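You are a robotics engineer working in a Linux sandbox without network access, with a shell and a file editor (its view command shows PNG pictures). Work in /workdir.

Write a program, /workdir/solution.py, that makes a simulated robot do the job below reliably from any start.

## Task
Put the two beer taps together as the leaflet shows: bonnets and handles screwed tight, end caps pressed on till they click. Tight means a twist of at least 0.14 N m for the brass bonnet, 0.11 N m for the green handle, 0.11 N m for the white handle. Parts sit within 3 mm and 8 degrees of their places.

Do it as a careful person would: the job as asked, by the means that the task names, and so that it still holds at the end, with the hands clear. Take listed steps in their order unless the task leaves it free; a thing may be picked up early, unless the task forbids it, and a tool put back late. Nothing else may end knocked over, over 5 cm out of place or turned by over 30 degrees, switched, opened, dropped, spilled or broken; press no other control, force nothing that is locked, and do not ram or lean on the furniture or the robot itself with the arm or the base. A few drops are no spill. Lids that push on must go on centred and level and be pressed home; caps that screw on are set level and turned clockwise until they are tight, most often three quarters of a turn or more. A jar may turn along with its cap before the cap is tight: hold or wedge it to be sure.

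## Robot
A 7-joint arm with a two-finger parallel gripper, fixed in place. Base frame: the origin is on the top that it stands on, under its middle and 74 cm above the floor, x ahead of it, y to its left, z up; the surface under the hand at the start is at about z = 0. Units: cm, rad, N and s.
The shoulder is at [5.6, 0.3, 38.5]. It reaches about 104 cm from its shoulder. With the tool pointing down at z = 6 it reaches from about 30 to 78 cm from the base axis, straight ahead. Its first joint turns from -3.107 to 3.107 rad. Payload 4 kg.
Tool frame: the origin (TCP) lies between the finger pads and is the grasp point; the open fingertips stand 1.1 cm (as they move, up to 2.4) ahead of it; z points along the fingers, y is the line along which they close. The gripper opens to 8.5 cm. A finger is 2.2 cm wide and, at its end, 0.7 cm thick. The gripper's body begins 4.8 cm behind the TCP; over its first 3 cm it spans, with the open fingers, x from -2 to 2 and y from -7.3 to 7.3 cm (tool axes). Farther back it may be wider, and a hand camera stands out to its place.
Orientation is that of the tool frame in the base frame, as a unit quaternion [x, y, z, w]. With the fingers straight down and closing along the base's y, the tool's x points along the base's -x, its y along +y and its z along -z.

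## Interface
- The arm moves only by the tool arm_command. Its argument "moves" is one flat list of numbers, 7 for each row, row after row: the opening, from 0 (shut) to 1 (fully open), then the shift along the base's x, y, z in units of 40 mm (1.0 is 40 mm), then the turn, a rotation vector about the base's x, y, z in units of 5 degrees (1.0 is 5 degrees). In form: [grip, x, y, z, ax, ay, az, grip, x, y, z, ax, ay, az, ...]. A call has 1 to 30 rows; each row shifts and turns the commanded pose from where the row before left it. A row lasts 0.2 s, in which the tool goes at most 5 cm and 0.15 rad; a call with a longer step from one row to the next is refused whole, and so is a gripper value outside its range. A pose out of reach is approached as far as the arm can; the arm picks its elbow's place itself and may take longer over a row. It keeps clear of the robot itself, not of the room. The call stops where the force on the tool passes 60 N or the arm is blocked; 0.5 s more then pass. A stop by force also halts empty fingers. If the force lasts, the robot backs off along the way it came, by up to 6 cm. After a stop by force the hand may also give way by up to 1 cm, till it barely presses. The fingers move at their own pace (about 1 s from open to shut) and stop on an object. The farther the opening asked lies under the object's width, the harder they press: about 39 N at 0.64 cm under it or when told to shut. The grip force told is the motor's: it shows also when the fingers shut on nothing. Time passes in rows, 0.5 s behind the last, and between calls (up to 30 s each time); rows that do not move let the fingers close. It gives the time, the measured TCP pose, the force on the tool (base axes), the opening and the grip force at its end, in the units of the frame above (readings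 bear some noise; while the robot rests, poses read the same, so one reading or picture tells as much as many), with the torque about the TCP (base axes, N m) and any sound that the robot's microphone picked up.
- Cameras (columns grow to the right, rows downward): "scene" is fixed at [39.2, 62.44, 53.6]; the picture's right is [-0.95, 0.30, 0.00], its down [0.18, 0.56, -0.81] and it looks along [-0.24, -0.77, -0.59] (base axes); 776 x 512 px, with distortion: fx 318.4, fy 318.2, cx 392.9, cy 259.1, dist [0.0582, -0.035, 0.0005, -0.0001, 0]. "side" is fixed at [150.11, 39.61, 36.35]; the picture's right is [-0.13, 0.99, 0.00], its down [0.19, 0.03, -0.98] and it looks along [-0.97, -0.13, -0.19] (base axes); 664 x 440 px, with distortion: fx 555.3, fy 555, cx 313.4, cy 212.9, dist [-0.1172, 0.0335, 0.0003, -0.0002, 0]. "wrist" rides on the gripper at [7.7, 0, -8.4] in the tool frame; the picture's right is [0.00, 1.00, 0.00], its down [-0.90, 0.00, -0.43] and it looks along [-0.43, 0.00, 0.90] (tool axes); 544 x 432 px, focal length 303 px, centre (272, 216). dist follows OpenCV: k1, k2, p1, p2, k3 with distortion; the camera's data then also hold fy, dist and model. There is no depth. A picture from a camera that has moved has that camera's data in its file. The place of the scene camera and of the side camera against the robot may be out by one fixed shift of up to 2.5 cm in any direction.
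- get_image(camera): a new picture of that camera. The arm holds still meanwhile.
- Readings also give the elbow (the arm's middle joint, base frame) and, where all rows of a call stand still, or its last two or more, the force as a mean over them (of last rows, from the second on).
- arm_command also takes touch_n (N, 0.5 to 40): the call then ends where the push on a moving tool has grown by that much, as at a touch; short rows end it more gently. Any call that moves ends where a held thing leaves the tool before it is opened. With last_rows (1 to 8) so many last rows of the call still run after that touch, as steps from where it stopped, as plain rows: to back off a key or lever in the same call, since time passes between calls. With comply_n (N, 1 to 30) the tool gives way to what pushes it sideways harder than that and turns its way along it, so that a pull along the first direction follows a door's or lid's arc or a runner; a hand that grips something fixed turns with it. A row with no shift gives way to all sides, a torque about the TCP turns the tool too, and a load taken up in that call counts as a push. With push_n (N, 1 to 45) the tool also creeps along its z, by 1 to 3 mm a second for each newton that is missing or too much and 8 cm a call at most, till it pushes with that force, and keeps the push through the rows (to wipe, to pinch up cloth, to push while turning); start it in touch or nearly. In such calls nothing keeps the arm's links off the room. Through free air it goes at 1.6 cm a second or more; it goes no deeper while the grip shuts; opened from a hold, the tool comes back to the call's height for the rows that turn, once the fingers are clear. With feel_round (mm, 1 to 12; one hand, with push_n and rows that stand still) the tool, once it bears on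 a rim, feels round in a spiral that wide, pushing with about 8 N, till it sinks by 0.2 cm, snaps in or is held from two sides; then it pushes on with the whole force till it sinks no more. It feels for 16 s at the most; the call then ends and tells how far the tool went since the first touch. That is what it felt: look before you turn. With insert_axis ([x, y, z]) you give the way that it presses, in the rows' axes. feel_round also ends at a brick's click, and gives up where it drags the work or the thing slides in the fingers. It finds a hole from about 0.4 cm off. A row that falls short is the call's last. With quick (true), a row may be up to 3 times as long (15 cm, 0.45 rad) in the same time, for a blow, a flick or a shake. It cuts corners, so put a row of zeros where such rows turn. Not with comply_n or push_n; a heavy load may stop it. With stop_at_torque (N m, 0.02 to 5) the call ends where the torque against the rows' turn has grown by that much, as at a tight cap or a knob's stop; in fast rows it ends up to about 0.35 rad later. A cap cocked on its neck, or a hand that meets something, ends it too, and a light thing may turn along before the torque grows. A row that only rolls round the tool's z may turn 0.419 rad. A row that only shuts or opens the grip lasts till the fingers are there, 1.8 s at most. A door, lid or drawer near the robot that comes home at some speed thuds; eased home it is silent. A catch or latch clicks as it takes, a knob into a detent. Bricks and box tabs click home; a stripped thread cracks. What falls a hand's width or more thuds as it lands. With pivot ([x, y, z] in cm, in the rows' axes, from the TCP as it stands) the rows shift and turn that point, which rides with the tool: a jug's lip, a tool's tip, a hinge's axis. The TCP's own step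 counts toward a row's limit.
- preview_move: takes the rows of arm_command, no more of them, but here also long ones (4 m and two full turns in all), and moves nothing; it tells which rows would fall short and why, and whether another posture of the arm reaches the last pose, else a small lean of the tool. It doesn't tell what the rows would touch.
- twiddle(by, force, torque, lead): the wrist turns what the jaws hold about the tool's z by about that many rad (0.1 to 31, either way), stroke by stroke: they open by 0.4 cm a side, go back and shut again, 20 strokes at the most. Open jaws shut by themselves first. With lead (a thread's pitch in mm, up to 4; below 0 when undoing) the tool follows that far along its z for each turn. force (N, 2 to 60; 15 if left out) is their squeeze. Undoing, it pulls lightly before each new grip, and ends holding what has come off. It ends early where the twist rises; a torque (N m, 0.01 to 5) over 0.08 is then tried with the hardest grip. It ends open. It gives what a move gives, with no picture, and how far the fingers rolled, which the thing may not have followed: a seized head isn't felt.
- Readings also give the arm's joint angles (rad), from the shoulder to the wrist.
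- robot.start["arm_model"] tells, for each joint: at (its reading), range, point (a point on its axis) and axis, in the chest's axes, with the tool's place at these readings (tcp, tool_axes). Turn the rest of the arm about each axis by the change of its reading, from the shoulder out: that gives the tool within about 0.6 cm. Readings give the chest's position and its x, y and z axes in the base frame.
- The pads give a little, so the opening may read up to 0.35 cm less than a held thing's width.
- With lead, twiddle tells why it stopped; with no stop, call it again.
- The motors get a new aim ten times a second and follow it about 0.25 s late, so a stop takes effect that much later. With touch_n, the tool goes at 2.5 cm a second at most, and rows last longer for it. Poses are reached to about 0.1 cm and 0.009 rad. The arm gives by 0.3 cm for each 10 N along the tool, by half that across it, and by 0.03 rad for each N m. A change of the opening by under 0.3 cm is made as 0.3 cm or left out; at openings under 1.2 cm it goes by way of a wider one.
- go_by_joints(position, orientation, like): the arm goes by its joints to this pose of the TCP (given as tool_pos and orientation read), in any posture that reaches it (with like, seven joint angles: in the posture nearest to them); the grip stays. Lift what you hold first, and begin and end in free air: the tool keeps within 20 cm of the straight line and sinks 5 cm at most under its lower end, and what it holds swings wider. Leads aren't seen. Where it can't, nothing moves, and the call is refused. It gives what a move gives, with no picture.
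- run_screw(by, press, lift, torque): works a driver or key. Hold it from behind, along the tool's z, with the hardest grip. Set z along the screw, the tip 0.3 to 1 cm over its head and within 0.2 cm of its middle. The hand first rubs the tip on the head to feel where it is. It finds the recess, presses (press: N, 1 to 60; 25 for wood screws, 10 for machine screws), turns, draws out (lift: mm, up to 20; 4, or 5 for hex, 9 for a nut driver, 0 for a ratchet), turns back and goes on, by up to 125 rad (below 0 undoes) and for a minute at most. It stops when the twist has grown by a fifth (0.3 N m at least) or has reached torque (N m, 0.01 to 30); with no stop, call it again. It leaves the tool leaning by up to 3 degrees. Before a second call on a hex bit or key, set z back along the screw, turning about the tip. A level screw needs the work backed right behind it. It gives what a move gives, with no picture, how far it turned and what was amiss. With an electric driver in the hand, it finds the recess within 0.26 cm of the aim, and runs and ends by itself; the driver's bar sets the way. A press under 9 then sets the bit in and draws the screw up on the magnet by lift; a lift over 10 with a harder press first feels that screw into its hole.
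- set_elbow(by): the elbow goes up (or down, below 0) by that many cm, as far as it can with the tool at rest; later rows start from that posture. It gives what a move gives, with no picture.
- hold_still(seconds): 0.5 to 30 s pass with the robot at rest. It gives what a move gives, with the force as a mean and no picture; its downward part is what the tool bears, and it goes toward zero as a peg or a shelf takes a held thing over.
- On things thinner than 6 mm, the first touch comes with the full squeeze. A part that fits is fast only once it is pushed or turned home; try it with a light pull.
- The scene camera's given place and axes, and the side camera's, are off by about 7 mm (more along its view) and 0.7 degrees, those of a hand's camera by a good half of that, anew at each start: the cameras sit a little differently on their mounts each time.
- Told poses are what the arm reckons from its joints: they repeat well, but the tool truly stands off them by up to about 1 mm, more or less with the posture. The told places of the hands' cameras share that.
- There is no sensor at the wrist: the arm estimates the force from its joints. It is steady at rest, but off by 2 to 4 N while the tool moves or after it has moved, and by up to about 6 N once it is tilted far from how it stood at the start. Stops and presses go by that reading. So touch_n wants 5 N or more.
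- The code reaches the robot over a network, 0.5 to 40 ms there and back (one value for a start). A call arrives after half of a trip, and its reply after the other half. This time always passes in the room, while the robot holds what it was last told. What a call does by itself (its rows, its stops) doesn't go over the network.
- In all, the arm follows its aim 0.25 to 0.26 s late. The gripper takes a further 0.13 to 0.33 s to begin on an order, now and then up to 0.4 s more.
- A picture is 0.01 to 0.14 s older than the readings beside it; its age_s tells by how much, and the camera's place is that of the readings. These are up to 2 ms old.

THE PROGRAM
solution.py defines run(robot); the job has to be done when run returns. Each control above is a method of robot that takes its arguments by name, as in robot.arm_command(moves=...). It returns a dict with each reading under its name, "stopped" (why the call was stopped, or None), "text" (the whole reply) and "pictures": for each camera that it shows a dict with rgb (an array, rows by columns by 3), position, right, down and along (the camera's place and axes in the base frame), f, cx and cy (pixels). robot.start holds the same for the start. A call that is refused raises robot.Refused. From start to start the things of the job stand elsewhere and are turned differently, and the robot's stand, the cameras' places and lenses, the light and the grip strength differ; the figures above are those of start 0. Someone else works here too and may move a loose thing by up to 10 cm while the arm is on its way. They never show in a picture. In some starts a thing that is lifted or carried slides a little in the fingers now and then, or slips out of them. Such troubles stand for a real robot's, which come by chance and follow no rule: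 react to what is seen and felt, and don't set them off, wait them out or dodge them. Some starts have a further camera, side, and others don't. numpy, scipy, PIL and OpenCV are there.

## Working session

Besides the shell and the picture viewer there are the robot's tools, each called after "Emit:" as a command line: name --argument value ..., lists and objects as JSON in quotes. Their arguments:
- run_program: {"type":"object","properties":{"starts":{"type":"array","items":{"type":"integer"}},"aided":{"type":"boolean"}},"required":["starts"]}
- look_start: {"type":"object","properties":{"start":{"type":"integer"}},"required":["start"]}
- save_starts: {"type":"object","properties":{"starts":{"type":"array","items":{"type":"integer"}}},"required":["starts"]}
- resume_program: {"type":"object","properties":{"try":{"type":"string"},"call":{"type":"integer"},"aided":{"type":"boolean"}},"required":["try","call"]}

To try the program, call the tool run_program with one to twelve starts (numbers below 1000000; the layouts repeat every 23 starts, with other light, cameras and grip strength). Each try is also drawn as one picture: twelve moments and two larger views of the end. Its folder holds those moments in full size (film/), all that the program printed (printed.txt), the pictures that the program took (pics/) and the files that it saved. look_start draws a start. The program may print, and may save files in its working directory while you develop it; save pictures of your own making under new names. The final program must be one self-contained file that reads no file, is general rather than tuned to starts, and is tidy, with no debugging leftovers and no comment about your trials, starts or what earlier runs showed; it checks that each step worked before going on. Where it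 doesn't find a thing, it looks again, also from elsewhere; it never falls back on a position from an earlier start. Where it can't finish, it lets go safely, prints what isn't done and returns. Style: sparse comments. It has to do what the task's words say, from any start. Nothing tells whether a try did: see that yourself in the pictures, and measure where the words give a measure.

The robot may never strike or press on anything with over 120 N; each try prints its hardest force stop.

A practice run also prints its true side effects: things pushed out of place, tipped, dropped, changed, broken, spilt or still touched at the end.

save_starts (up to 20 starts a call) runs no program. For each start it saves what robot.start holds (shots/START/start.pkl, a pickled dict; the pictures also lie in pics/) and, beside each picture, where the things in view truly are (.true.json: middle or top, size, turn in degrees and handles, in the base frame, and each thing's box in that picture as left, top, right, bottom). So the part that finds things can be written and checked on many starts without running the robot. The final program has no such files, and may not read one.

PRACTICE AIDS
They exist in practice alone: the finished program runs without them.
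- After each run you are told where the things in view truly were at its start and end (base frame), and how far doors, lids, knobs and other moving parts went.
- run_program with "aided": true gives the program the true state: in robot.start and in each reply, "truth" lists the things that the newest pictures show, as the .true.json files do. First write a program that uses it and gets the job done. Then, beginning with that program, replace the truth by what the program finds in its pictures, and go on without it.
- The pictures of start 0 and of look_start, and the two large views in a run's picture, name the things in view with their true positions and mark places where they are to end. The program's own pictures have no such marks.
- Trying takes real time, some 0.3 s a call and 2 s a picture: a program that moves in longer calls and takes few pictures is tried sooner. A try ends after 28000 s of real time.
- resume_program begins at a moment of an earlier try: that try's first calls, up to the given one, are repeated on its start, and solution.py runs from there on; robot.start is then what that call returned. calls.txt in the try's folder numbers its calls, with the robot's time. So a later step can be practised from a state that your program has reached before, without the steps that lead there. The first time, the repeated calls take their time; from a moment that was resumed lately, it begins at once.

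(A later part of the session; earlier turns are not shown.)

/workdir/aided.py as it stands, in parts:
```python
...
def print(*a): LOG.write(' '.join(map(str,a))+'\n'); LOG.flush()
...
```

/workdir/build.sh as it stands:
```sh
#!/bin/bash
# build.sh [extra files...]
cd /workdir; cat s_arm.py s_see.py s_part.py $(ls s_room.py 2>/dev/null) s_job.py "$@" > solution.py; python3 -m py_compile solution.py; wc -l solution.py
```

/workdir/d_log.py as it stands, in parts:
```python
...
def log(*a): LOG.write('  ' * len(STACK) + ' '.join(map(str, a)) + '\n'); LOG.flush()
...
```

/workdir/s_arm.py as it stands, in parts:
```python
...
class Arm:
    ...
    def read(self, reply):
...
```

```bash
cd /workdir && python3 - <<'E'
import re,glob
for f in sorted(glob.glob('runs/04[25]_start*/log.txt')):
    t=open(f).read(); out=[]
    for sec in t.split('== ')[1:]:
        name=sec.split(' call')[0]
        if 'bonnet' not in name and 'handle' not in name: continue
        a=re.findall(r'thread -> None.*?TRUE \[.*?, ([\d.]+)\] y(-?[\d.]+) t(\d+)',sec); b=re.findall(r'screw -> (\w+).*?TRUE \[.*?, ([\d.]+)\] y(-?[\d.]+)',sec)
        r=re.findall(r'twi .*?gap [\d.]+ ([\d.]+)',sec); top=re.findall(r'feel_top -> ([\d.]+)',sec)
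        d=(float(a[-1][1])-float(b[-1][2])+180)%360-180 if a and b else 999
        out.append('%4d %5.1f %s'%(d,sum(map(float,r)),top[-1]))
    print(f[5:16],' | '.join(out))
E
```

```text
042_start35   -2  18.8 19.77 |   -2  18.4 19.76 |   -3  18.8 28.71 |   -1  18.4 28.72
042_start36   -1  18.5 19.77 |   -1  18.6 19.76 |   -4  18.5 28.71 |   -2  18.6 28.71
042_start37   -4  18.8 19.77 |   -3  18.5 19.77 |   -3  18.6 28.70 |   -1  18.5 28.72
042_start38   -3  18.7 19.77 |   -4  18.8 19.76 |   -3  18.5 28.71 |   -1  18.4 28.71
042_start39    1  18.8 19.78 |   -3  18.6 19.75 |   -2  18.5 28.70 |   -1  18.6 28.70
042_start40    0  18.4 19.84 |    0  18.5 19.86 |   -4  18.6 28.78 |   -4  18.5 28.82
042_start41    0  18.7 19.73 |    0  18.4 19.74 |   -3  18.8 28.65 |   -5  18.4 28.66
042_start42   -3  18.8 19.77 |   -3  18.4 19.76 |    0  18.8 28.72 |   -2  18.8 28.71
042_start43   -3  18.8 19.76 |   -3  18.6 19.76 |   -3  18.5 28.70 |   -2  18.6 28.70
042_start44   -3  18.8 19.79 |    1  18.8 19.77 |   -3  18.8 28.72 |   -4  18.8 28.70
042_start45    0  18.8 19.79 |   -4  18.8 19.80 |    0  18.8 28.71 |   -1  18.4 28.71
045_start34   -2  18.8 19.75 |   -4  18.5 19.74 |   -2  18.6 28.70 |   -2  18.6 28.69
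045_start46 -111  22.6 19.81 |   -3  18.7 19.80 |   -2  18.6 28.74 |   -1  18.7 28.73
045_start47    0  18.6 19.79 |   -2  18.7 19.78 |   -2  18.6 28.73 |   -1  18.7 28.71
045_start48    0  18.6 19.83 |   -1  18.6 19.81 |   -1  18.8 28.73 |   -2  18.7 28.74
045_start49    0  18.6 19.77 |    0  18.4 19.77 |   -1  18.8 28.70 |   -5  18.4 28.72
045_start50   -4  18.6 19.81 |   -2  18.7 19.81 |   -1  18.8 28.74 |   -2  18.7 28.76
045_start51   -3  18.8 19.79 |   -2  18.4 19.78 |   -4  18.5 28.70 |   -1  18.4 28.71
045_start52    0  18.6 19.81 |    0  18.7 19.80 |   -1  18.6 28.76 |   -1  18.7 28.74
045_start53    0  18.8 19.78 |    0  18.4 19.77 |    0  18.8 28.72 |   -2  18.4 28.73
045_start54    0  18.7 19.79 |   -2  18.8 19.79 |   -1  18.5 28.72 |    0  18.4 28.71
045_start55    1  18.5 19.81 |    0  18.6 19.81 |   -1  18.5 28.76 |   -2  18.6 28.75
045_start56   -3  18.8 19.84 |   -3  18.4 19.85 |   -4  18.5 28.79 |   -3  18.4 28.77
```

```bash
cd /workdir && cp solution.py keep_045.py && ./build.sh && python3 - <<'E'
import ast,re,collections
src=open('solution.py').read(); t=ast.parse(src)
uses=collections.Counter()
for n in ast.walk(t):
    if isinstance(n,ast.Name) and isinstance(n.ctx,ast.Load): uses[n.id]+=1
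    if isinstance(n,ast.Attribute) and isinstance(n.ctx,ast.Load): uses[n.attr]+=1
for n in ast.walk(t):
    if isinstance(n,(ast.FunctionDef,ast.ClassDef)) and not uses[n.name] and not n.name.startswith('__'): print('unused def',n.name)
    if isinstance(n,ast.Name) and isinstance(n.ctx,ast.Store) and not uses[n.id] and n.id!='_': print('unused name',n.id,n.lineno)
    if isinstance(n,ast.Attribute) and isinstance(n.ctx,ast.Store) and not uses[n.attr]: print('unused attr',n.attr,n.lineno)
    if isinstance(n,ast.FunctionDef):
        loads={m.id for m in ast.walk(n) if isinstance(m,ast.Name) and isinstance(m.ctx,ast.Load)}
        for m in ast.walk(n):
            if isinstance(m,ast.Name) and isinstance(m.ctx,ast.Store) and m.id not in loads and m.id!='_': print('unused local',n.name,m.id)
        for a in n.args.args:
            if a.arg not in loads and a.arg!='self': print('unused arg',n.name,a.arg)
E
grep -n -i "truth\|open(\|pickle\|print(\|start [0-9]\|trial\b\|sleep" solution.py; grep -n "#" solution.py; awk 'length>120' solution.py; tail -45 solution.py
```

```text
1302 solution.py
1301:        print(f"Stopped: {trouble}. Not done: {', '.join(left)}.")
265:# A flat base: size, height, colour, and the marks (x, y, z, width, depth, colour) that tell its turn.
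395:# A turned part: (radius, height) profile and the radii of the holes in its lower and upper face.
595:TRAY_PLACE_FROM_FRONT = (0, -5.85)  # as it shows against the plate's outline in low views
597:# slot: its place on the board; seat: its foot's height when home; play: its way from there to the front stops;
598:# behind: how far back it is landed; grip: where the fingertips go on it.
603:# waist: how far over its foot it is gripped; seat and top: its foot and upper face when home;
604:# slack: the tilt from which it rights itself when set down.
    def let_go(self):
        """Lower what is held until it bears, open the fingers and rise."""
        arm = self.arm
        if arm.held_width:
            arm.held_width = None
            arm.go((at_height(arm.aim, 2.5),), step=0.4, touch_n=6)
        arm.grip(min(arm.gap + 1.5, FULL_OPENING))
        if self.done[1:]:
            arm.go((at_height(arm.aim, max(arm.aim[2], self.skyline + 10)),), touch_n=15)
        else:
            arm.shift(UP * 3, touch_n=15)

    def insist(self, step, *things):
        """Do a step; after a setback measure the table anew and try again."""
        for tries_left in (2, 1, 0):
            try:
                if not self.surveyed:
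                    self.survey()
                return step(*things)
            except Trouble:
                if not tries_left:
                    raise
                self.let_go()
                self.surveyed = False

    def run(self):
        self.take_posture()
        for tray in (PAN, GRID):
            self.insist(self.fit_tray, tray)
            self.done.append(tray.name)
        self.insist(self.remember_table)
        self.insist(self.feel_stems)
        for part in PARTS:
            self.insist(self.assemble, part)
            self.done.append(part.name)


def run(robot):
    job = Job(robot)
    try:
        job.run()
    except (Trouble, ValueError, robot.Refused) as trouble:
        left = [thing.name for thing in (PAN, GRID, *PARTS) if thing.name not in job.done]
        print(f"Stopped: {trouble}. Not done: {', '.join(left)}.")
    job.let_go()
```

Emit:
run_program --starts '[57,58,59,60,61,62,63,64,65,66,67,68]' --aided false

```text
start 57: the program ran to its end; ended at 1038 s after 459 calls; force stops 0; side effects: none; picture: runs/046_start57/film.png
truly, at the start (base frame, cm): tap tower middle [47.8, 10.6, 11.2], turned 33.0 degrees; drip pan middle [34.3, -14.1, 2.1], turned 55.0 degrees; drip grid middle [24.1, -6.9, 3.1], turned 55.0 degrees; rubber seal middle [67.5, 18.1, 1.4], turned 45.0 degrees; friction ring middle [74.6, 25.1, 1.4], turned 45.0 degrees; steel collar middle [63.6, 21.9, 1.7], turned 45.0 degrees; rubber seal middle [71.1, 21.6, 1.4], turned 45.0 degrees; friction ring middle [78.1, 28.7, 1.4], turned 45.0 degrees; steel collar middle [67.2, 25.5, 1.7], turned 45.0 degrees; brass bonnet middle [60.8, 28.3, 2.4], turned 45.0 degrees; green handle middle [62.9, 40.3, 5.1], turned 45.0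 degrees; orange end cap middle [70.7, 29.0, 1.9], turned 45.0 degrees; brass bonnet middle [67.9, 35.4, 2.4], turned 45.0 degrees; white handle middle [55.8, 33.3, 5.1], turned 45.0 degrees; blue end cap middle [74.2, 32.6, 1.9], turned 45.0 degrees; drip tray board middle [29.0, -10.3, 1.1], turned 55.0 degrees
truly, at the end (base frame, cm): tap tower middle [47.8, 10.6, 11.2], turned 33.0 degrees; drip pan middle [51.0, 5.8, 2.3], turned 34.0 degrees; drip grid middle [50.9, 5.8, 3.8], turned 34.0 degrees; rubber seal middle [43.9, 7.5, 18.1], turned 37.0 degrees; friction ring middle [43.9, 7.5, 18.9], turned 72.0 degrees; steel collar middle [43.9, 7.4, 20.5], turned 58.0 degrees; rubber seal middle [52.3, 12.9, 18.2], turned 89.0 degrees; friction ring middle [52.2, 12.9, 19.0], turned 58.0 degrees; steel collar middle [52.3, 12.9, 20.5], turned 55.0 degrees; brass bonnet middle [43.9, 7.5, 18.4], turned 69.0 degrees; green handle middle [43.9, 7.5, 25.3], turned 46.0 degrees; orange end cap middle [43.9, 7.5, 29.6], turned 54.0 degrees; brass bonnet middle [52.3, 12.9, 18.4], turned 34.0 degrees; white handle middle [52.3, 12.9, 25.3], turned 43.0 degrees; blue end cap middle [52.3, 12.9, 29.6], turned 52.0 degrees

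start 58: the program ran to its end; ended at 1758 s after 889 calls; force stops 0; side effects: none; picture: runs/046_start58/film.png
truly, at the start (base frame, cm): tap tower middle [49.4, 8.2, 11.2], turned 44.0 degrees; drip pan middle [30.9, -16.4, 2.1], turned 28.0 degrees; drip grid middle [25.1, -5.3, 3.1], turned 28.0 degrees; rubber seal middle [66.7, 18.3, 1.4], turned 44.0 degrees; friction ring middle [73.9, 25.3, 1.4], turned 44.0 degrees; steel collar middle [62.9, 22.3, 1.7], turned 44.0 degrees; rubber seal middle [70.3, 21.8, 1.4], turned 44.0 degrees; friction ring middle [77.5, 28.8, 1.4], turned 44.0 degrees; steel collar middle [66.5, 25.8, 1.7], turned 44.0 degrees; brass bonnet middle [60.2, 28.7, 2.4], turned 44.0 degrees; green handle middle [62.5, 40.7, 5.1], turned 44.0 degrees; orange end cap middle [70.1, 29.3, 1.9], turned 44.0 degrees; brass bonnet middle [67.4, 35.7, 2.4], turned 44.0 degrees; white handle middle [55.3, 33.8, 5.1], turned 44.0 degrees; blue end cap middle [73.7, 32.7, 1.9], turned 44.0 degrees; orange t-shirt middle [27.9, 31.3, 1.3], its own corners (two of the hem, then the upper outer ends) [[16.6, 32.6, 2.5], [26.8, 42.9, 2.4], [23.3, 29.7, 1.0], [30.0, 34.8, 0.5]], the middle of its top edge [34.3, 25.0, 0.6], 22% lying open
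truly, at the end (base frame, cm): tap tower middle [49.4, 8.2, 11.2], turned 44.0 degrees; drip pan middle [53.5, 4.0, 2.3], turned 44.0 degrees; drip grid middle [53.4, 4.1, 3.8], turned 45.0 degrees; rubber seal middle [46.2, 4.3, 18.1], turned 47.0 degrees; friction ring middle [46.1, 4.4, 18.9], turned 68.0 degrees; steel collar middle [46.2, 4.4, 20.5], turned 68.0 degrees; rubber seal middle [53.4, 11.4, 18.1], turned 141.0 degrees; friction ring middle [53.3, 11.3, 18.9], turned 74.0 degrees; steel collar middle [53.3, 11.4, 20.5], turned 66.0 degrees; brass bonnet middle [46.2, 4.4, 18.4], turned 45.0 degrees; green handle middle [46.2, 4.4, 25.3], turned 56.0 degrees; orange end cap middle [43.0, 8.4, 2.7], turned -66.0 degrees; brass bonnet middle [53.3, 11.4, 18.4], turned 46.0 degrees; white handle middle [53.3, 11.4, 25.3], turned 58.0 degrees; blue end cap middle [73.7, 32.6, 1.9], turned 44.0 degrees; orange t-shirt middle [27.9, 31.3, 1.3], its own corners (two of the hem, then the upper outer ends) [[16.6, 32.6, 2.5], [26.8, 42.9, 2.4], [23.3, 29.7, 1.0], [30.0, 34.8, 0.5]], the middle of its top edge [34.3, 25.0, 0.6], 22% lying open
truly, parts that move: left curtain slides from 0 (shut) to 806 (open) mm: 644.6 at the start, 644.6 to 644.6 on the way, 644.6 at the end
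Stopped: the orange cap is nowhere to be seen. Not done: orange cap, blue cap.

start 59: the program ran to its end; ended at 1011 s after 442 calls; force stops 0; side effects: none; picture: runs/046_start59/film.png
truly, at the start (base frame, cm): tap tower middle [50.6, 9.0, 11.2], turned 58.0 degrees; drip pan middle [32.4, -14.5, 2.1], turned 40.0 degrees; drip grid middle [24.2, -5.0, 3.1], turned 40.0 degrees; rubber seal middle [67.5, 18.1, 1.4], turned 45.0 degrees; friction ring middle [74.6, 25.1, 1.4], turned 45.0 degrees; steel collar middle [63.6, 21.9, 1.7], turned 45.0 degrees; rubber seal middle [71.1, 21.6, 1.4], turned 45.0 degrees; friction ring middle [78.1, 28.7, 1.4], turned 45.0 degrees; steel collar middle [67.2, 25.5, 1.7], turned 45.0 degrees; brass bonnet middle [60.8, 28.3, 2.4], turned 45.0 degrees; green handle middle [62.9, 40.3, 5.1], turned 45.0 degrees; orange end cap middle [70.7, 29.0, 1.9], turned 45.0 degrees; brass bonnet middle [67.9, 35.4, 2.4], turned 45.0 degrees; white handle middle [55.8, 33.3, 5.1], turned 45.0 degrees; blue end cap middle [74.2, 32.6, 1.9], turned 45.0 degrees
truly, at the end (base frame, cm): tap tower middle [50.6, 9.0, 11.2], turned 58.0 degrees; drip pan middle [55.5, 5.9, 2.3], turned 59.0 degrees; drip grid middle [55.5, 6.0, 3.8], turned 59.0 degrees; rubber seal middle [48.3, 4.4, 18.1], turned 62.0 degrees; friction ring middle [48.3, 4.4, 18.9], turned 84.0 degrees; steel collar middle [48.3, 4.4, 20.5], turned 83.0 degrees; rubber seal middle [53.7, 12.9, 18.1], turned 110.0 degrees; friction ring middle [53.6, 12.9, 18.9], turned 82.0 degrees; steel collar middle [53.7, 13.0, 20.5], turned 81.0 degrees; brass bonnet middle [48.4, 4.4, 18.4], turned 94.0 degrees; green handle middle [48.4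, 4.4, 25.3], turned 70.0 degrees; orange end cap middle [48.4, 4.4, 29.6], turned 79.0 degrees; brass bonnet middle [53.6, 12.9, 18.4], turned 59.0 degrees; white handle middle [53.6, 12.9, 25.3], turned 73.0 degrees; blue end cap middle [53.6, 12.9, 29.6], turned 78.0 degrees

start 60: the program ran to its end; ended at 1235 s after 560 calls; force stops 0; side effects: none; picture: runs/046_start60/film.png
truly, at the start (base frame, cm): tap tower middle [48.8, 11.2, 11.2], turned 35.0 degrees; drip pan middle [35.9, -15.2, 2.1], turned 52.0 degrees; drip grid middle [26.1, -7.4, 3.1], turned 52.0 degrees; rubber seal middle [67.1, 18.3, 1.4], turned 43.0 degrees; friction ring middle [74.4, 25.1, 1.4], turned 43.0 degrees; steel collar middle [63.3, 22.3, 1.7], turned 43.0 degrees; rubber seal middle [70.7, 21.7, 1.4], turned 43.0 degrees; friction ring middle [78.0, 28.6, 1.4], turned 43.0 degrees; steel collar middle [66.9, 25.7, 1.7], turned 43.0 degrees; brass bonnet middle [60.7, 28.7, 2.4], turned 43.0 degrees; green handle middle [63.2, 40.7, 5.1], turned 43.0 degrees; orange end cap middle [70.6, 29.1, 1.9], turned 43.0 degrees; brass bonnet middle [68.0, 35.6, 2.4], turned 43.0 degrees; white handle middle [55.9, 33.9, 5.1], turned 43.0 degrees; blue end cap middle [74.2, 32.6, 1.9], turned 43.0 degrees; orange t-shirt middle [27.9, 31.3, 1.3], its own corners (two of the hem, then the upper outer ends) [[16.6, 32.6, 2.5], [26.8, 42.9, 2.4], [23.3, 29.7, 1.0], [30.1, 34.7, 0.5]], the middle of its top edge [34.3, 25.0, 0.6], 22% lying open
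truly, at the end (base frame, cm): tap tower middle [48.8, 11.2, 11.2], turned 35.0 degrees; drip pan middle [52.2, 6.3, 2.3], turned 35.0 degrees; drip grid middle [52.1, 6.4, 3.8], turned 35.0 degrees; rubber seal middle [45.0, 7.9, 18.1], turned 87.0 degrees; friction ring middle [45.0, 7.9, 18.9], turned 75.0 degrees; steel collar middle [45.0, 7.9, 20.5], turned 57.0 degrees; rubber seal middle [53.3, 13.6, 18.1], turned 106.0 degrees; friction ring middle [53.2, 13.6, 18.9], turned 57.0 degrees; steel collar middle [53.2, 13.5, 20.5], turned 55.0 degrees; brass bonnet middle [45.0, 7.9, 18.4], turned 37.0 degrees; green handle middle [45.0, 7.9, 25.3], turned 46.0 degrees; orange end cap middle [45.0, 7.9, 29.6], turned 54.0 degrees; brass bonnet middle [53.2, 13.6, 18.4], turned 36.0 degrees; white handle middle [53.2, 13.6, 25.3], turned 45.0 degrees; blue end cap middle [53.2, 13.6, 29.6], turned -136.0 degrees

start 61: the program ran to its end; ended at 992 s after 439 calls; force stops 0; side effects: none; picture: runs/046_start61/film.png
truly, at the start (base frame, cm): tap tower middle [44.8, 10.0, 11.2], turned 45.0 degrees; drip pan middle [32.0, -10.6, 2.1], turned 45.0 degrees; drip grid middle [23.1, -1.9, 3.1], turned 45.0 degrees; rubber seal middle [67.5, 18.1, 1.4], turned 45.0 degrees; friction ring middle [74.6, 25.1, 1.4], turned 45.0 degrees; steel collar middle [63.6, 21.9, 1.7], turned 45.0 degrees; rubber seal middle [71.1, 21.6, 1.4], turned 45.0 degrees; friction ring middle [78.1, 28.7, 1.4], turned 45.0 degrees; steel collar middle [67.2, 25.5, 1.7], turned 45.0 degrees; brass bonnet middle [60.8, 28.3, 2.4], turned 45.0 degrees; green handle middle [62.9, 40.3, 5.1], turned 45.0 degrees; orange end cap middle [70.7, 29.0,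 1.9], turned 45.0 degrees; brass bonnet middle [67.9, 35.4, 2.4], turned 45.0 degrees; white handle middle [55.8, 33.3, 5.1], turned 45.0 degrees; blue end cap middle [74.2, 32.6, 1.9], turned 45.0 degrees; tap parts board middle [65.7, 30.4, 1.1], turned 45.0 degrees
truly, at the end (base frame, cm): tap tower middle [44.8, 10.0, 11.2], turned 45.0 degrees; drip pan middle [49.0, 5.9, 2.3], turned 45.0 degrees; drip grid middle [49.0, 6.0, 3.8], turned 45.0 degrees; rubber seal middle [41.7, 6.1, 18.1], turned 51.0 degrees; friction ring middle [41.6, 6.1, 18.9], turned 78.0 degrees; steel collar middle [41.7, 6.1, 20.5], turned 70.0 degrees; rubber seal middle [48.7, 13.2, 18.1], turned 49.0 degrees; friction ring middle [48.6, 13.2, 18.9], turned 68.0 degrees; steel collar middle [48.7, 13.2, 20.5], turned 68.0 degrees; brass bonnet middle [41.6, 6.1, 18.4], turned 86.0 degrees; green handle middle [41.6, 6.1, 25.3], turned 56.0 degrees; orange end cap middle [41.6, 6.1, 29.6], turned 66.0 degrees; brass bonnet middle [48.7, 13.2, 18.4], turned 46.0 degrees; white handle middle [48.7, 13.2, 25.3], turned 60.0 degrees; blue end cap middle [48.7, 13.2, 29.6], turned 64.0 degrees

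start 62: the program ran to its end; ended at 1070 s after 459 calls; force stops 0; side effects: none; picture: runs/046_start62/film.png
truly, at the start (base frame, cm): tap tower middle [46.5, 11.4, 11.2], turned 54.0 degrees; drip pan middle [33.3, -12.5, 2.1], turned 49.0 degrees; drip grid middle [23.8, -4.3, 3.1], turned 49.0 degrees; rubber seal middle [67.5, 18.1, 1.4], turned 45.0 degrees; friction ring middle [74.6, 25.1, 1.4], turned 45.0 degrees; steel collar middle [63.6, 21.9, 1.7], turned 45.0 degrees; rubber seal middle [71.1, 21.6, 1.4], turned 45.0 degrees; friction ring middle [78.1, 28.7, 1.4], turned 45.0 degrees; steel collar middle [67.2, 25.5, 1.7], turned 45.0 degrees; brass bonnet middle [60.8, 28.3, 2.4], turned 45.0 degrees; green handle middle [62.9, 40.3, 5.1], turned 45.0 degrees; orange end cap middle [70.7, 29.0, 1.9], turned 45.0 degrees; brass bonnet middle [67.9, 35.4, 2.4], turned 45.0 degrees; white handle middle [55.8, 33.3, 5.1], turned 45.0 degrees; blue end cap middle [74.2, 32.6, 1.9], turned 45.0 degrees; drip tray board middle [28.4, -8.2, 1.1], turned 49.0 degrees
truly, at the end (base frame, cm): tap tower middle [46.5, 11.4, 11.2], turned 54.0 degrees; drip pan middle [51.2, 7.9, 2.3], turned 55.0 degrees; drip grid middle [51.2, 8.1, 3.8], turned 55.0 degrees; rubber seal middle [44.0, 7.0, 18.1], turned 112.0 degrees; friction ring middle [44.0, 7.0, 18.9], turned 76.0 degrees; steel collar middle [44.0, 7.1, 20.5], turned 80.0 degrees; rubber seal middle [49.9, 15.1, 18.1], turned 55.0 degrees; friction ring middle [49.9, 15.1, 18.9], turned 82.0 degrees; steel collar middle [49.8, 15.1, 20.5], turned 77.0 degrees; brass bonnet middle [44.0, 7.0, 18.4], turned 91.0 degrees; green handle middle [44.0, 7.0, 25.3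], turned 68.0 degrees; orange end cap middle [44.0, 7.0, 29.6], turned 75.0 degrees; brass bonnet middle [49.8, 15.1, 18.4], turned 57.0 degrees; white handle middle [49.8, 15.1, 25.3], turned 67.0 degrees; blue end cap middle [49.8, 15.1, 29.6], turned 73.0 degrees

start 63: the program ran to its end; ended at 1039 s after 473 calls; force stops 0; side effects: none; picture: runs/046_start63/film.png
truly, at the start (base frame, cm): tap tower middle [48.5, 11.0, 11.2], turned 34.0 degrees; drip pan middle [33.3, -12.0, 2.1], turned 44.0 degrees; drip grid middle [24.6, -3.0, 3.1], turned 44.0 degrees; rubber seal middle [67.5, 18.0, 1.4], turned 45.0 degrees; friction ring middle [74.6, 25.1, 1.4], turned 45.0 degrees; steel collar middle [63.6, 21.9, 1.7], turned 45.0 degrees; rubber seal middle [71.1, 21.6, 1.4], turned 45.0 degrees; friction ring middle [78.1, 28.6, 1.4], turned 45.0 degrees; steel collar middle [67.2, 25.5, 1.7], turned 45.0 degrees; brass bonnet middle [60.8, 28.3, 2.4], turned 45.0 degrees; green handle middle [62.9, 40.3, 5.1], turned 45.0 degrees; orange end cap middle [70.7, 29.0, 1.9], turned 45.0 degrees; brass bonnet middle [67.9, 35.4, 2.4], turned 45.0 degrees; white handle middle [55.9, 33.2, 5.1], turned 45.0 degrees; blue end cap middle [74.2, 32.5, 1.9], turned 45.0 degrees; left curtain middle [14.2, 59.9, 43.4], slid to 64.46 (shut 0.0, open 80.6)
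truly, at the end (base frame, cm): tap tower middle [48.5, 11.0, 11.2], turned 34.0 degrees; drip pan middle [51.8, 6.1, 2.3], turned 34.0 degrees; drip grid middle [51.6, 6.2, 3.8], turned 34.0 degrees; rubber seal middle [44.6, 7.8, 18.1], turned 89.0 degrees; friction ring middle [44.6, 7.8, 18.9], turned 67.0 degrees; steel collar middle [44.6, 7.8, 20.5], turned 58.0 degrees; rubber seal middle [53.0, 13.4, 18.1], turned 36.0 degrees; friction ring middle [52.9, 13.3, 18.9], turned 57.0 degrees; steel collar middle [52.9, 13.4, 20.5], turned 57.0 degrees; brass bonnet middle [44.6, 7.8, 18.4], turned 72.0 degrees; green handle middle [44.6, 7.8, 25.3], turned 46.0 degrees; orange end cap middle [44.6, 7.8, 29.6], turned 55.0 degrees; brass bonnet middle [52.9, 13.4, 18.4], turned 37.0 degrees; white handle middle [52.9, 13.4, 25.3], turned 45.0 degrees; blue end cap middle [52.9, 13.4, 29.6], turned 54.0 degrees
truly, parts that move: left curtain slides from 0 (shut) to 806 (open) mm: 644.6 at the start, 644.6 to 644.6 on the way, 644.6 at the end

start 64: the program ran to its end; ended at 999 s after 449 calls; force stops 0; side effects: none; picture: runs/046_start64/film.png
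truly, at the start (base frame, cm): tap tower middle [49.3, 11.0, 11.2], turned 49.0 degrees; drip pan middle [30.6, -16.6, 2.1], turned 33.0 degrees; drip grid middle [23.8, -6.1, 3.1], turned 33.0 degrees; rubber seal middle [66.9, 18.5, 1.4], turned 45.0 degrees; friction ring middle [74.0, 25.6, 1.4], turned 45.0 degrees; steel collar middle [63.0, 22.4, 1.7], turned 45.0 degrees; rubber seal middle [70.4, 22.1, 1.4], turned 45.0 degrees; friction ring middle [77.5, 29.2, 1.4], turned 45.0 degrees; steel collar middle [66.5, 26.0, 1.7], turned 45.0 degrees; brass bonnet middle [60.2, 28.8, 2.4], turned 45.0 degrees; green handle middle [62.3, 40.8, 5.1], turned 45.0 degrees; orange end cap middle [70.1, 29.5, 1.9], turned 45.0 degrees; brass bonnet middle [67.2, 35.9, 2.4], turned 45.0 degrees; white handle middle [55.2, 33.7, 5.1], turned 45.0 degrees; blue end cap middle [73.6, 33.1, 1.9], turned 45.0 degrees; left curtain middle [14.2, 59.9, 43.4], slid to 64.46 (shut 0.0, open 80.6)
truly, at the end (base frame, cm): tap tower middle [49.3, 11.0, 11.2], turned 49.0 degrees; drip pan middle [53.7, 7.1, 2.3], turned 49.0 degrees; drip grid middle [53.8, 7.1, 3.8], turned 49.0 degrees; rubber seal middle [46.4, 6.9, 18.1], turned 52.0 degrees; friction ring middle [46.4, 6.9, 18.9], turned 73.0 degrees; steel collar middle [46.4, 6.9, 20.5], turned 73.0 degrees; rubber seal middle [53.1, 14.5, 18.1], turned 51.0 degrees; friction ring middle [52.9, 14.5, 18.9], turned 72.0 degrees; steel collar middle [53.0, 14.5, 20.5], turned 71.0 degrees; brass bonnet middle [46.4, 6.9, 18.4], turned 83.0 degrees; green handle middle [46.4, 6.9, 25.3], turned 58.0 degrees; orange end cap middle [46.4, 6.9, 29.6], turned 69.0 degrees; brass bonnet middle [53.0, 14.5, 18.4], turned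 49.0 degrees; white handle middle [53.0, 14.5, 25.3], turned 60.0 degrees; blue end cap middle [53.0, 14.5, 29.6], turned 76.0 degrees
truly, parts that move: left curtain slides from 0 (shut) to 806 (open) mm: 644.6 at the start, 644.6 to 644.6 on the way, 644.6 at the end

start 65: the program ran to its end; ended at 1134 s after 536 calls; force stops 0; side effects: none; picture: runs/046_start65/film.png
truly, at the start (base frame, cm): tap tower middle [50.1, 9.4, 11.2], turned 47.0 degrees; drip pan middle [33.8, -10.6, 2.1], turned 43.0 degrees; drip grid middle [25.3, -1.4, 3.1], turned 43.0 degrees; rubber seal middle [66.9, 18.5, 1.4], turned 45.0 degrees; friction ring middle [74.0, 25.6, 1.4], turned 45.0 degrees; steel collar middle [63.0, 22.4, 1.7], turned 45.0 degrees; rubber seal middle [70.4, 22.1, 1.4], turned 45.0 degrees; friction ring middle [77.5, 29.1, 1.4], turned 45.0 degrees; steel collar middle [66.5, 26.0, 1.7], turned 45.0 degrees; brass bonnet middle [60.2, 28.8, 2.4], turned 45.0 degrees; green handle middle [62.3, 40.8, 5.1], turned 45.0 degrees; orange end cap middle [70.1, 29.5, 1.9], turned 45.0 degrees; brass bonnet middle [67.3, 35.9, 2.4], turned 45.0 degrees; white handle middle [55.2, 33.8, 5.1], turned 45.0 degrees; blue end cap middle [73.6, 33.0, 1.9], turned 45.0 degrees; orange t-shirt middle [27.9, 31.3, 1.3], its own corners (two of the hem, then the upper outer ends) [[16.6, 32.6, 2.5], [26.8, 42.9, 2.4], [23.3, 29.7, 1.0], [30.0, 34.8, 0.5]], the middle of its top edge [34.3, 25.0, 0.6], 22% lying open
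truly, at the end (base frame, cm): tap tower middle [50.1, 9.4, 11.2], turned 47.0 degrees; drip pan middle [54.4, 5.5, 2.3], turned 47.0 degrees; drip grid middle [54.4, 5.6, 3.8], turned 47.0 degrees; rubber seal middle [47.1, 5.4, 18.1], turned 108.0 degrees; friction ring middle [47.1, 5.4, 18.9], turned 71.0 degrees; steel collar middle [47.0, 5.4, 20.5], turned 73.0 degrees; rubber seal middle [53.9, 12.7, 18.1], turned 48.0 degrees; friction ring middle [53.9, 12.7, 18.9], turned 71.0 degrees; steel collar middle [53.9, 12.8, 20.5], turned 69.0 degrees; brass bonnet middle [47.1, 5.4, 18.4], turned 48.0 degrees; green handle middle [47.1, 5.4, 25.3], turned 57.0 degrees; orange end cap middle [47.1, 5.4, 29.6], turned 68.0 degrees; brass bonnet middle [53.9, 12.7, 18.4], turned 64.0 degrees; white handle middle [53.9, 12.7, 25.3], turned 61.0 degrees; blue end cap middle [53.9, 12.7, 29.6], turned 67.0 degrees
truly, parts that move: left curtain slides from 0 (shut) to 806 (open) mm: 644.6 at the start, 644.6 to 644.6 on the way, 644.6 at the end

start 66: the program ran to its end; ended at 1030 s after 449 calls; force stops 0; side effects: none; picture: runs/046_start66/film.png
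truly, at the start (base frame, cm): tap tower middle [48.0, 8.8, 11.2], turned 52.0 degrees; drip pan middle [31.2, -15.2, 2.1], turned 39.0 degrees; drip grid middle [23.3, -5.5, 3.1], turned 39.0 degrees; rubber seal middle [67.5, 18.1, 1.4], turned 45.0 degrees; friction ring middle [74.6, 25.1, 1.4], turned 45.0 degrees; steel collar middle [63.6, 21.9, 1.7], turned 45.0 degrees; rubber seal middle [71.1, 21.6, 1.4], turned 45.0 degrees; friction ring middle [78.1, 28.7, 1.4], turned 45.0 degrees; steel collar middle [67.2, 25.5, 1.7], turned 45.0 degrees; brass bonnet middle [60.8, 28.3, 2.4], turned 45.0 degrees; green handle middle [62.9, 40.3, 5.1], turned 45.0 degrees; orange end cap middle [70.7, 29.0, 1.9], turned 45.0 degrees; brass bonnet middle [67.9, 35.4, 2.4], turned 45.0 degrees; white handle middle [55.8, 33.3, 5.1], turned 45.0 degrees; blue end cap middle [74.2, 32.6, 1.9], turned 45.0 degrees; tap parts board middle [65.7, 30.4, 1.1], turned 45.0 degrees
truly, at the end (base frame, cm): tap tower middle [48.0, 8.8, 11.2], turned 52.0 degrees; drip pan middle [52.5, 5.2, 2.3], turned 53.0 degrees; drip grid middle [52.6, 5.2, 3.8], turned 53.0 degrees; rubber seal middle [45.4, 4.6, 18.1], turned 58.0 degrees; friction ring middle [45.2, 4.5, 18.9], turned 78.0 degrees; steel collar middle [45.3, 4.6, 20.5], turned 77.0 degrees; rubber seal middle [51.5, 12.5, 18.1], turned 56.0 degrees; friction ring middle [51.4, 12.5, 18.9], turned 78.0 degrees; steel collar middle [51.4, 12.4, 20.5], turned 75.0 degrees; brass bonnet middle [45.3, 4.6, 18.4], turned 93.0 degrees; green handle middle [45.3, 4.6, 25.3], turned 66.0 degrees; orange end cap middle [45.3, 4.6, 29.6], turned 73.0 degrees; brass bonnet middle [51.4, 12.4, 18.4], turned 52.0 degrees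; white handle middle [51.4, 12.4, 25.3], turned 64.0 degrees; blue end cap middle [51.4, 12.4, 29.6], turned 72.0 degrees

start 67: the program ran to its end; ended at 1001 s after 451 calls; force stops 0; side effects: none; picture: runs/046_start67/film.png
truly, at the start (base frame, cm): tap tower middle [48.6, 9.0, 11.2], turned 46.0 degrees; drip pan middle [34.7, -10.8, 2.1], turned 46.0 degrees; drip grid middle [25.6, -2.1, 3.1], turned 46.0 degrees; rubber seal middle [65.9, 19.1, 1.4], turned 41.0 degrees; friction ring middle [73.4, 25.7, 1.4], turned 41.0 degrees; steel collar middle [62.3, 23.3, 1.7], turned 41.0 degrees; rubber seal middle [69.7, 22.4, 1.4], turned 41.0 degrees; friction ring middle [77.2, 29.0, 1.4], turned 41.0 degrees; steel collar middle [66.0, 26.5, 1.7], turned 41.0 degrees; brass bonnet middle [59.9, 29.8, 2.4], turned 41.0 degrees; green handle middle [62.8, 41.6, 5.1], turned 41.0 degrees; orange end cap middle [69.8, 29.8, 1.9], turned 41.0 degrees; brass bonnet middle [67.4, 36.4, 2.4], turned 41.0 degrees; white handle middle [55.3, 35.1, 5.1], turned 41.0 degrees; blue end cap middle [73.6, 33.1, 1.9], turned 41.0 degrees; drip tray board middle [30.0, -6.3, 1.1], turned 46.0 degrees
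truly, at the end (base frame, cm): tap tower middle [48.6, 8.9, 11.2], turned 46.0 degrees; drip pan middle [52.9, 5.0, 2.3], turned 47.0 degrees; drip grid middle [52.8, 5.1, 3.8], turned 47.0 degrees; rubber seal middle [45.6, 4.9, 18.1], turned 46.0 degrees; friction ring middle [45.5, 4.9, 18.9], turned 67.0 degrees; steel collar middle [45.5, 5.0, 20.5], turned 66.0 degrees; rubber seal middle [52.4, 12.2, 18.1], turned 94.0 degrees; friction ring middle [52.4, 12.2, 18.9], turned 66.0 degrees; steel collar middle [52.4, 12.2, 20.5], turned 63.0 degrees; brass bonnet middle [45.5, 5.0, 18.4], turned 46.0 degrees; green handle middle [45.5, 5.0, 25.3], turned 53.0 degrees; orange end cap middle [45.5, 5.0, 29.6], turned 62.0 degrees; brass bonnet middle [52.4, 12.2, 18.4], turned 49.0 degrees; white handle middle [52.4, 12.2, 25.3], turned 56.0 degrees; blue end cap middle [52.4, 12.2, 29.6], turned 62.0 degrees

start 68: the program ran to its end; ended at 1060 s after 462 calls; force stops 0; side effects: none; picture: runs/046_start68/film.png
truly, at the start (base frame, cm): tap tower middle [49.8, 10.5, 11.2], turned 49.0 degrees; drip pan middle [34.0, -9.7, 2.1], turned 44.0 degrees; drip grid middle [25.3, -0.7, 3.1], turned 44.0 degrees; rubber seal middle [66.3, 18.7, 1.4], turned 42.0 degrees; friction ring middle [73.7, 25.4, 1.4], turned 42.0 degrees; steel collar middle [62.6, 22.7, 1.7], turned 42.0 degrees; rubber seal middle [70.0, 22.0, 1.4], turned 42.0 degrees; friction ring middle [77.4, 28.7, 1.4], turned 42.0 degrees; steel collar middle [66.3, 26.1, 1.7], turned 42.0 degrees; brass bonnet middle [60.1, 29.2, 2.4], turned 42.0 degrees; green handle middle [62.8, 41.1, 5.1], turned 42.0 degrees; orange end cap middle [70.0, 29.5, 1.9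], turned 42.0 degrees; brass bonnet middle [67.5, 36.0, 2.4], turned 42.0 degrees; white handle middle [55.4, 34.4, 5.1], turned 42.0 degrees; blue end cap middle [73.7, 32.8, 1.9], turned 42.0 degrees
truly, at the end (base frame, cm): tap tower middle [49.8, 10.5, 11.2], turned 49.0 degrees; drip pan middle [54.3, 6.7, 2.3], turned 49.0 degrees; drip grid middle [54.2, 6.7, 3.8], turned 49.0 degrees; rubber seal middle [47.0, 6.4, 18.1], turned 49.0 degrees; friction ring middle [46.9, 6.4, 18.9], turned 71.0 degrees; steel collar middle [46.9, 6.4, 20.5], turned 69.0 degrees; rubber seal middle [53.6, 13.9, 18.1], turned 97.0 degrees; friction ring middle [53.5, 13.9, 18.9], turned 69.0 degrees; steel collar middle [53.5, 13.9, 20.5], turned 68.0 degrees; brass bonnet middle [46.9, 6.4, 18.4], turned 51.0 degrees; green handle middle [46.9, 6.4, 25.3], turned 59.0 degrees; orange end cap middle [46.9, 6.4, 29.6], turned 65.0 degrees; brass bonnet middle [53.5, 13.9, 18.4], turned 47.0 degrees; white handle middle [53.5, 13.9, 25.3], turned 57.0 degrees; blue end cap middle [53.5, 13.9, 29.8], turned 66.0 degrees
```

View /workdir/runs/046_start58/film.png

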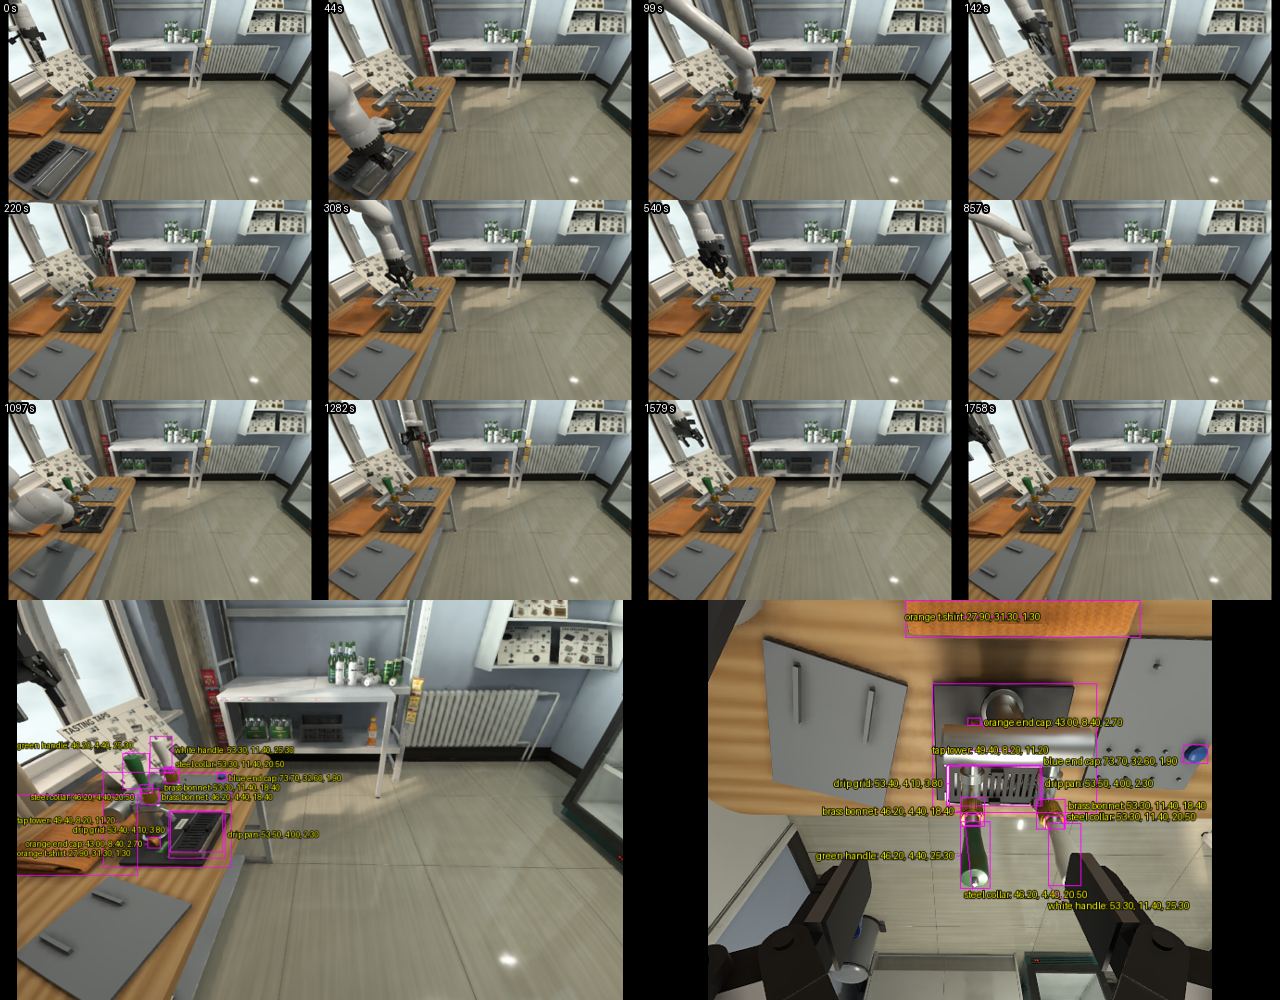

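```bash
cd /workdir; cp solution.py keep_046_final.py; cat runs/046_start58/printed.txt; sed -n 395,470p runs/046_start58/calls.txt | tr '\n' ';' | sed 's/ s arm_command/a/g; s/ s get_image/ IMG/g'; ls runs/046_start58/pics | grep png | tr '\n' ' '
```

```text
Stopped: the orange cap is nowhere to be seen. Not done: orange cap, blue cap.
395 849.4a;396 852.2a;397 854.3a;398 854.3 IMG;399 857.2a;400 858.0a;401 858.7a;402 860.2a;403 861.4a;404 864.9a;405 865.0 IMG;406 866.0a;407 866.7a;408 868.5a;409 869.6a;410 869.6 IMG;411 870.5a;412 871.2a;413 873.3a;414 938.4 s twiddle;415 964.8 s twiddle;416 965.5a;417 969.6a;418 971.0a;419 973.7a;420 974.4a;421 975.7a;422 976.5a;423 977.2a;424 979.2a;425 981.5a;426 981.5 IMG;427 983.6a;428 984.4a;429 985.1a;430 987.2a;431 988.3a;432 991.9a;433 991.9 IMG;434 993.3a;435 994.0a;436 996.1a;437 997.0a;438 997.1 IMG;439 998.2a;440 998.9a;441 1000.3a;442 1007.4a;443 1009.1a;444 1010.9a;445 1012.0a;446 1013.5a;447 1015.4a;448 1016.1a;449 1017.7a;450 1018.5a;451 1020.1a;452 1023.7a;453 1025.6a;454 1026.5a;455 1026.5 IMG;456 1027.5a;457 1029.0a;458 1035.5a;459 1037.0a;460 1038.9a;461 1040.0a;462 1040.0 IMG;463 1041.1a;464 1042.7a;465 1046.9a;466 1048.8a;467 1049.7a;468 1049.8 IMG;469 1050.9a;470 1059.8a;000_scene.png 000_side.png 000_wrist.png 008_wrist.png 011_wrist.png 013_wrist.png 016_wrist.png 018_wrist.png 021_wrist.png 023_wrist.png 026_wrist.png 028_wrist.png 031_wrist.png 049_wrist.png 051_wrist.png 054_wrist.png 056_wrist.png 059_wrist.png 078_wrist.png 080_wrist.png 083_wrist.png 093_wrist.png 096_wrist.png 102_wrist.png 104_wrist.png 106_wrist.png 108_wrist.png 111_wrist.png 113_wrist.png 115_wrist.png 117_wrist.png 143_wrist.png 151_wrist.png 156_wrist.png 177_wrist.png 190_wrist.png 198_wrist.png 204_wrist.png 210_wrist.png 218_wrist.png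 223_wrist.png 244_wrist.png 251_wrist.png 256_wrist.png 271_wrist.png 279_wrist.png 284_wrist.png 299_wrist.png 307_wrist.png 312_wrist.png 331_wrist.png 339_wrist.png 344_wrist.png 362_wrist.png 369_wrist.png 374_wrist.png 389_wrist.png 396_wrist.png 401_wrist.png 416_wrist.png 423_wrist.png 428_wrist.png 445_wrist.png 453_wrist.png 458_wrist.png 475_wrist.png 483_wrist.png 488_wrist.png 505_wrist.png 512_wrist.png 519_wrist.png 525_wrist.png 527_wrist.png 529_wrist.png 531_wrist.png 533_wrist.png 535_wrist.png 537_wrist.png 539_wrist.png 545_wrist.png 553_wrist.png 559_wrist.png 566_wrist.png 573_wrist.png 579_wrist.png 581_wrist.png 583_wrist.png 585_wrist.png 587_wrist.png 589_wrist.png 592_wrist.png 594_wrist.png 600_wrist.png 607_wrist.png 613_wrist.png 619_wrist.png 628_wrist.png 630_wrist.png 632_wrist.png 634_wrist.png 636_wrist.png 638_wrist.png 640_wrist.png 651_wrist.png 656_wrist.png 663_wrist.png 670_wrist.png 676_wrist.png 678_wrist.png 680_wrist.png 682_wrist.png 684_wrist.png 686_wrist.png 688_wrist.png 690_wrist.png 696_wrist.png 703_wrist.png 710_wrist.png 717_wrist.png 723_wrist.png 725_wrist.png 727_wrist.png 729_wrist.png 731_wrist.png 733_wrist.png 735_wrist.png 737_wrist.png 743_wrist.png 750_wrist.png 758_wrist.png 764_wrist.png 771_wrist.png 780_wrist.png 782_wrist.png 784_wrist.png 786_wrist.png 788_wrist.png 790_wrist.png 792_wrist.png 805_wrist.png 811_wrist.png 818_wrist.png 824_wrist.png 830_wrist.png 832_wrist.png 834_wrist.png 836_wrist.png 838_wrist.png 840_wrist.png 842_wrist.png 845_wrist.png 851_wrist.png 858_wrist.png 865_wrist.png 871_wrist.png 878_wrist.png 884_wrist.png 886_wrist.png 888_wrist.png 890_wrist.png 892_wrist.png 895_wrist.png 897_wrist.png 899_wrist.png 905_wrist.png 912_wrist.png 919_wrist.png 925_wrist.png 932_wrist.png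 939_wrist.png 946_wrist.png 
```

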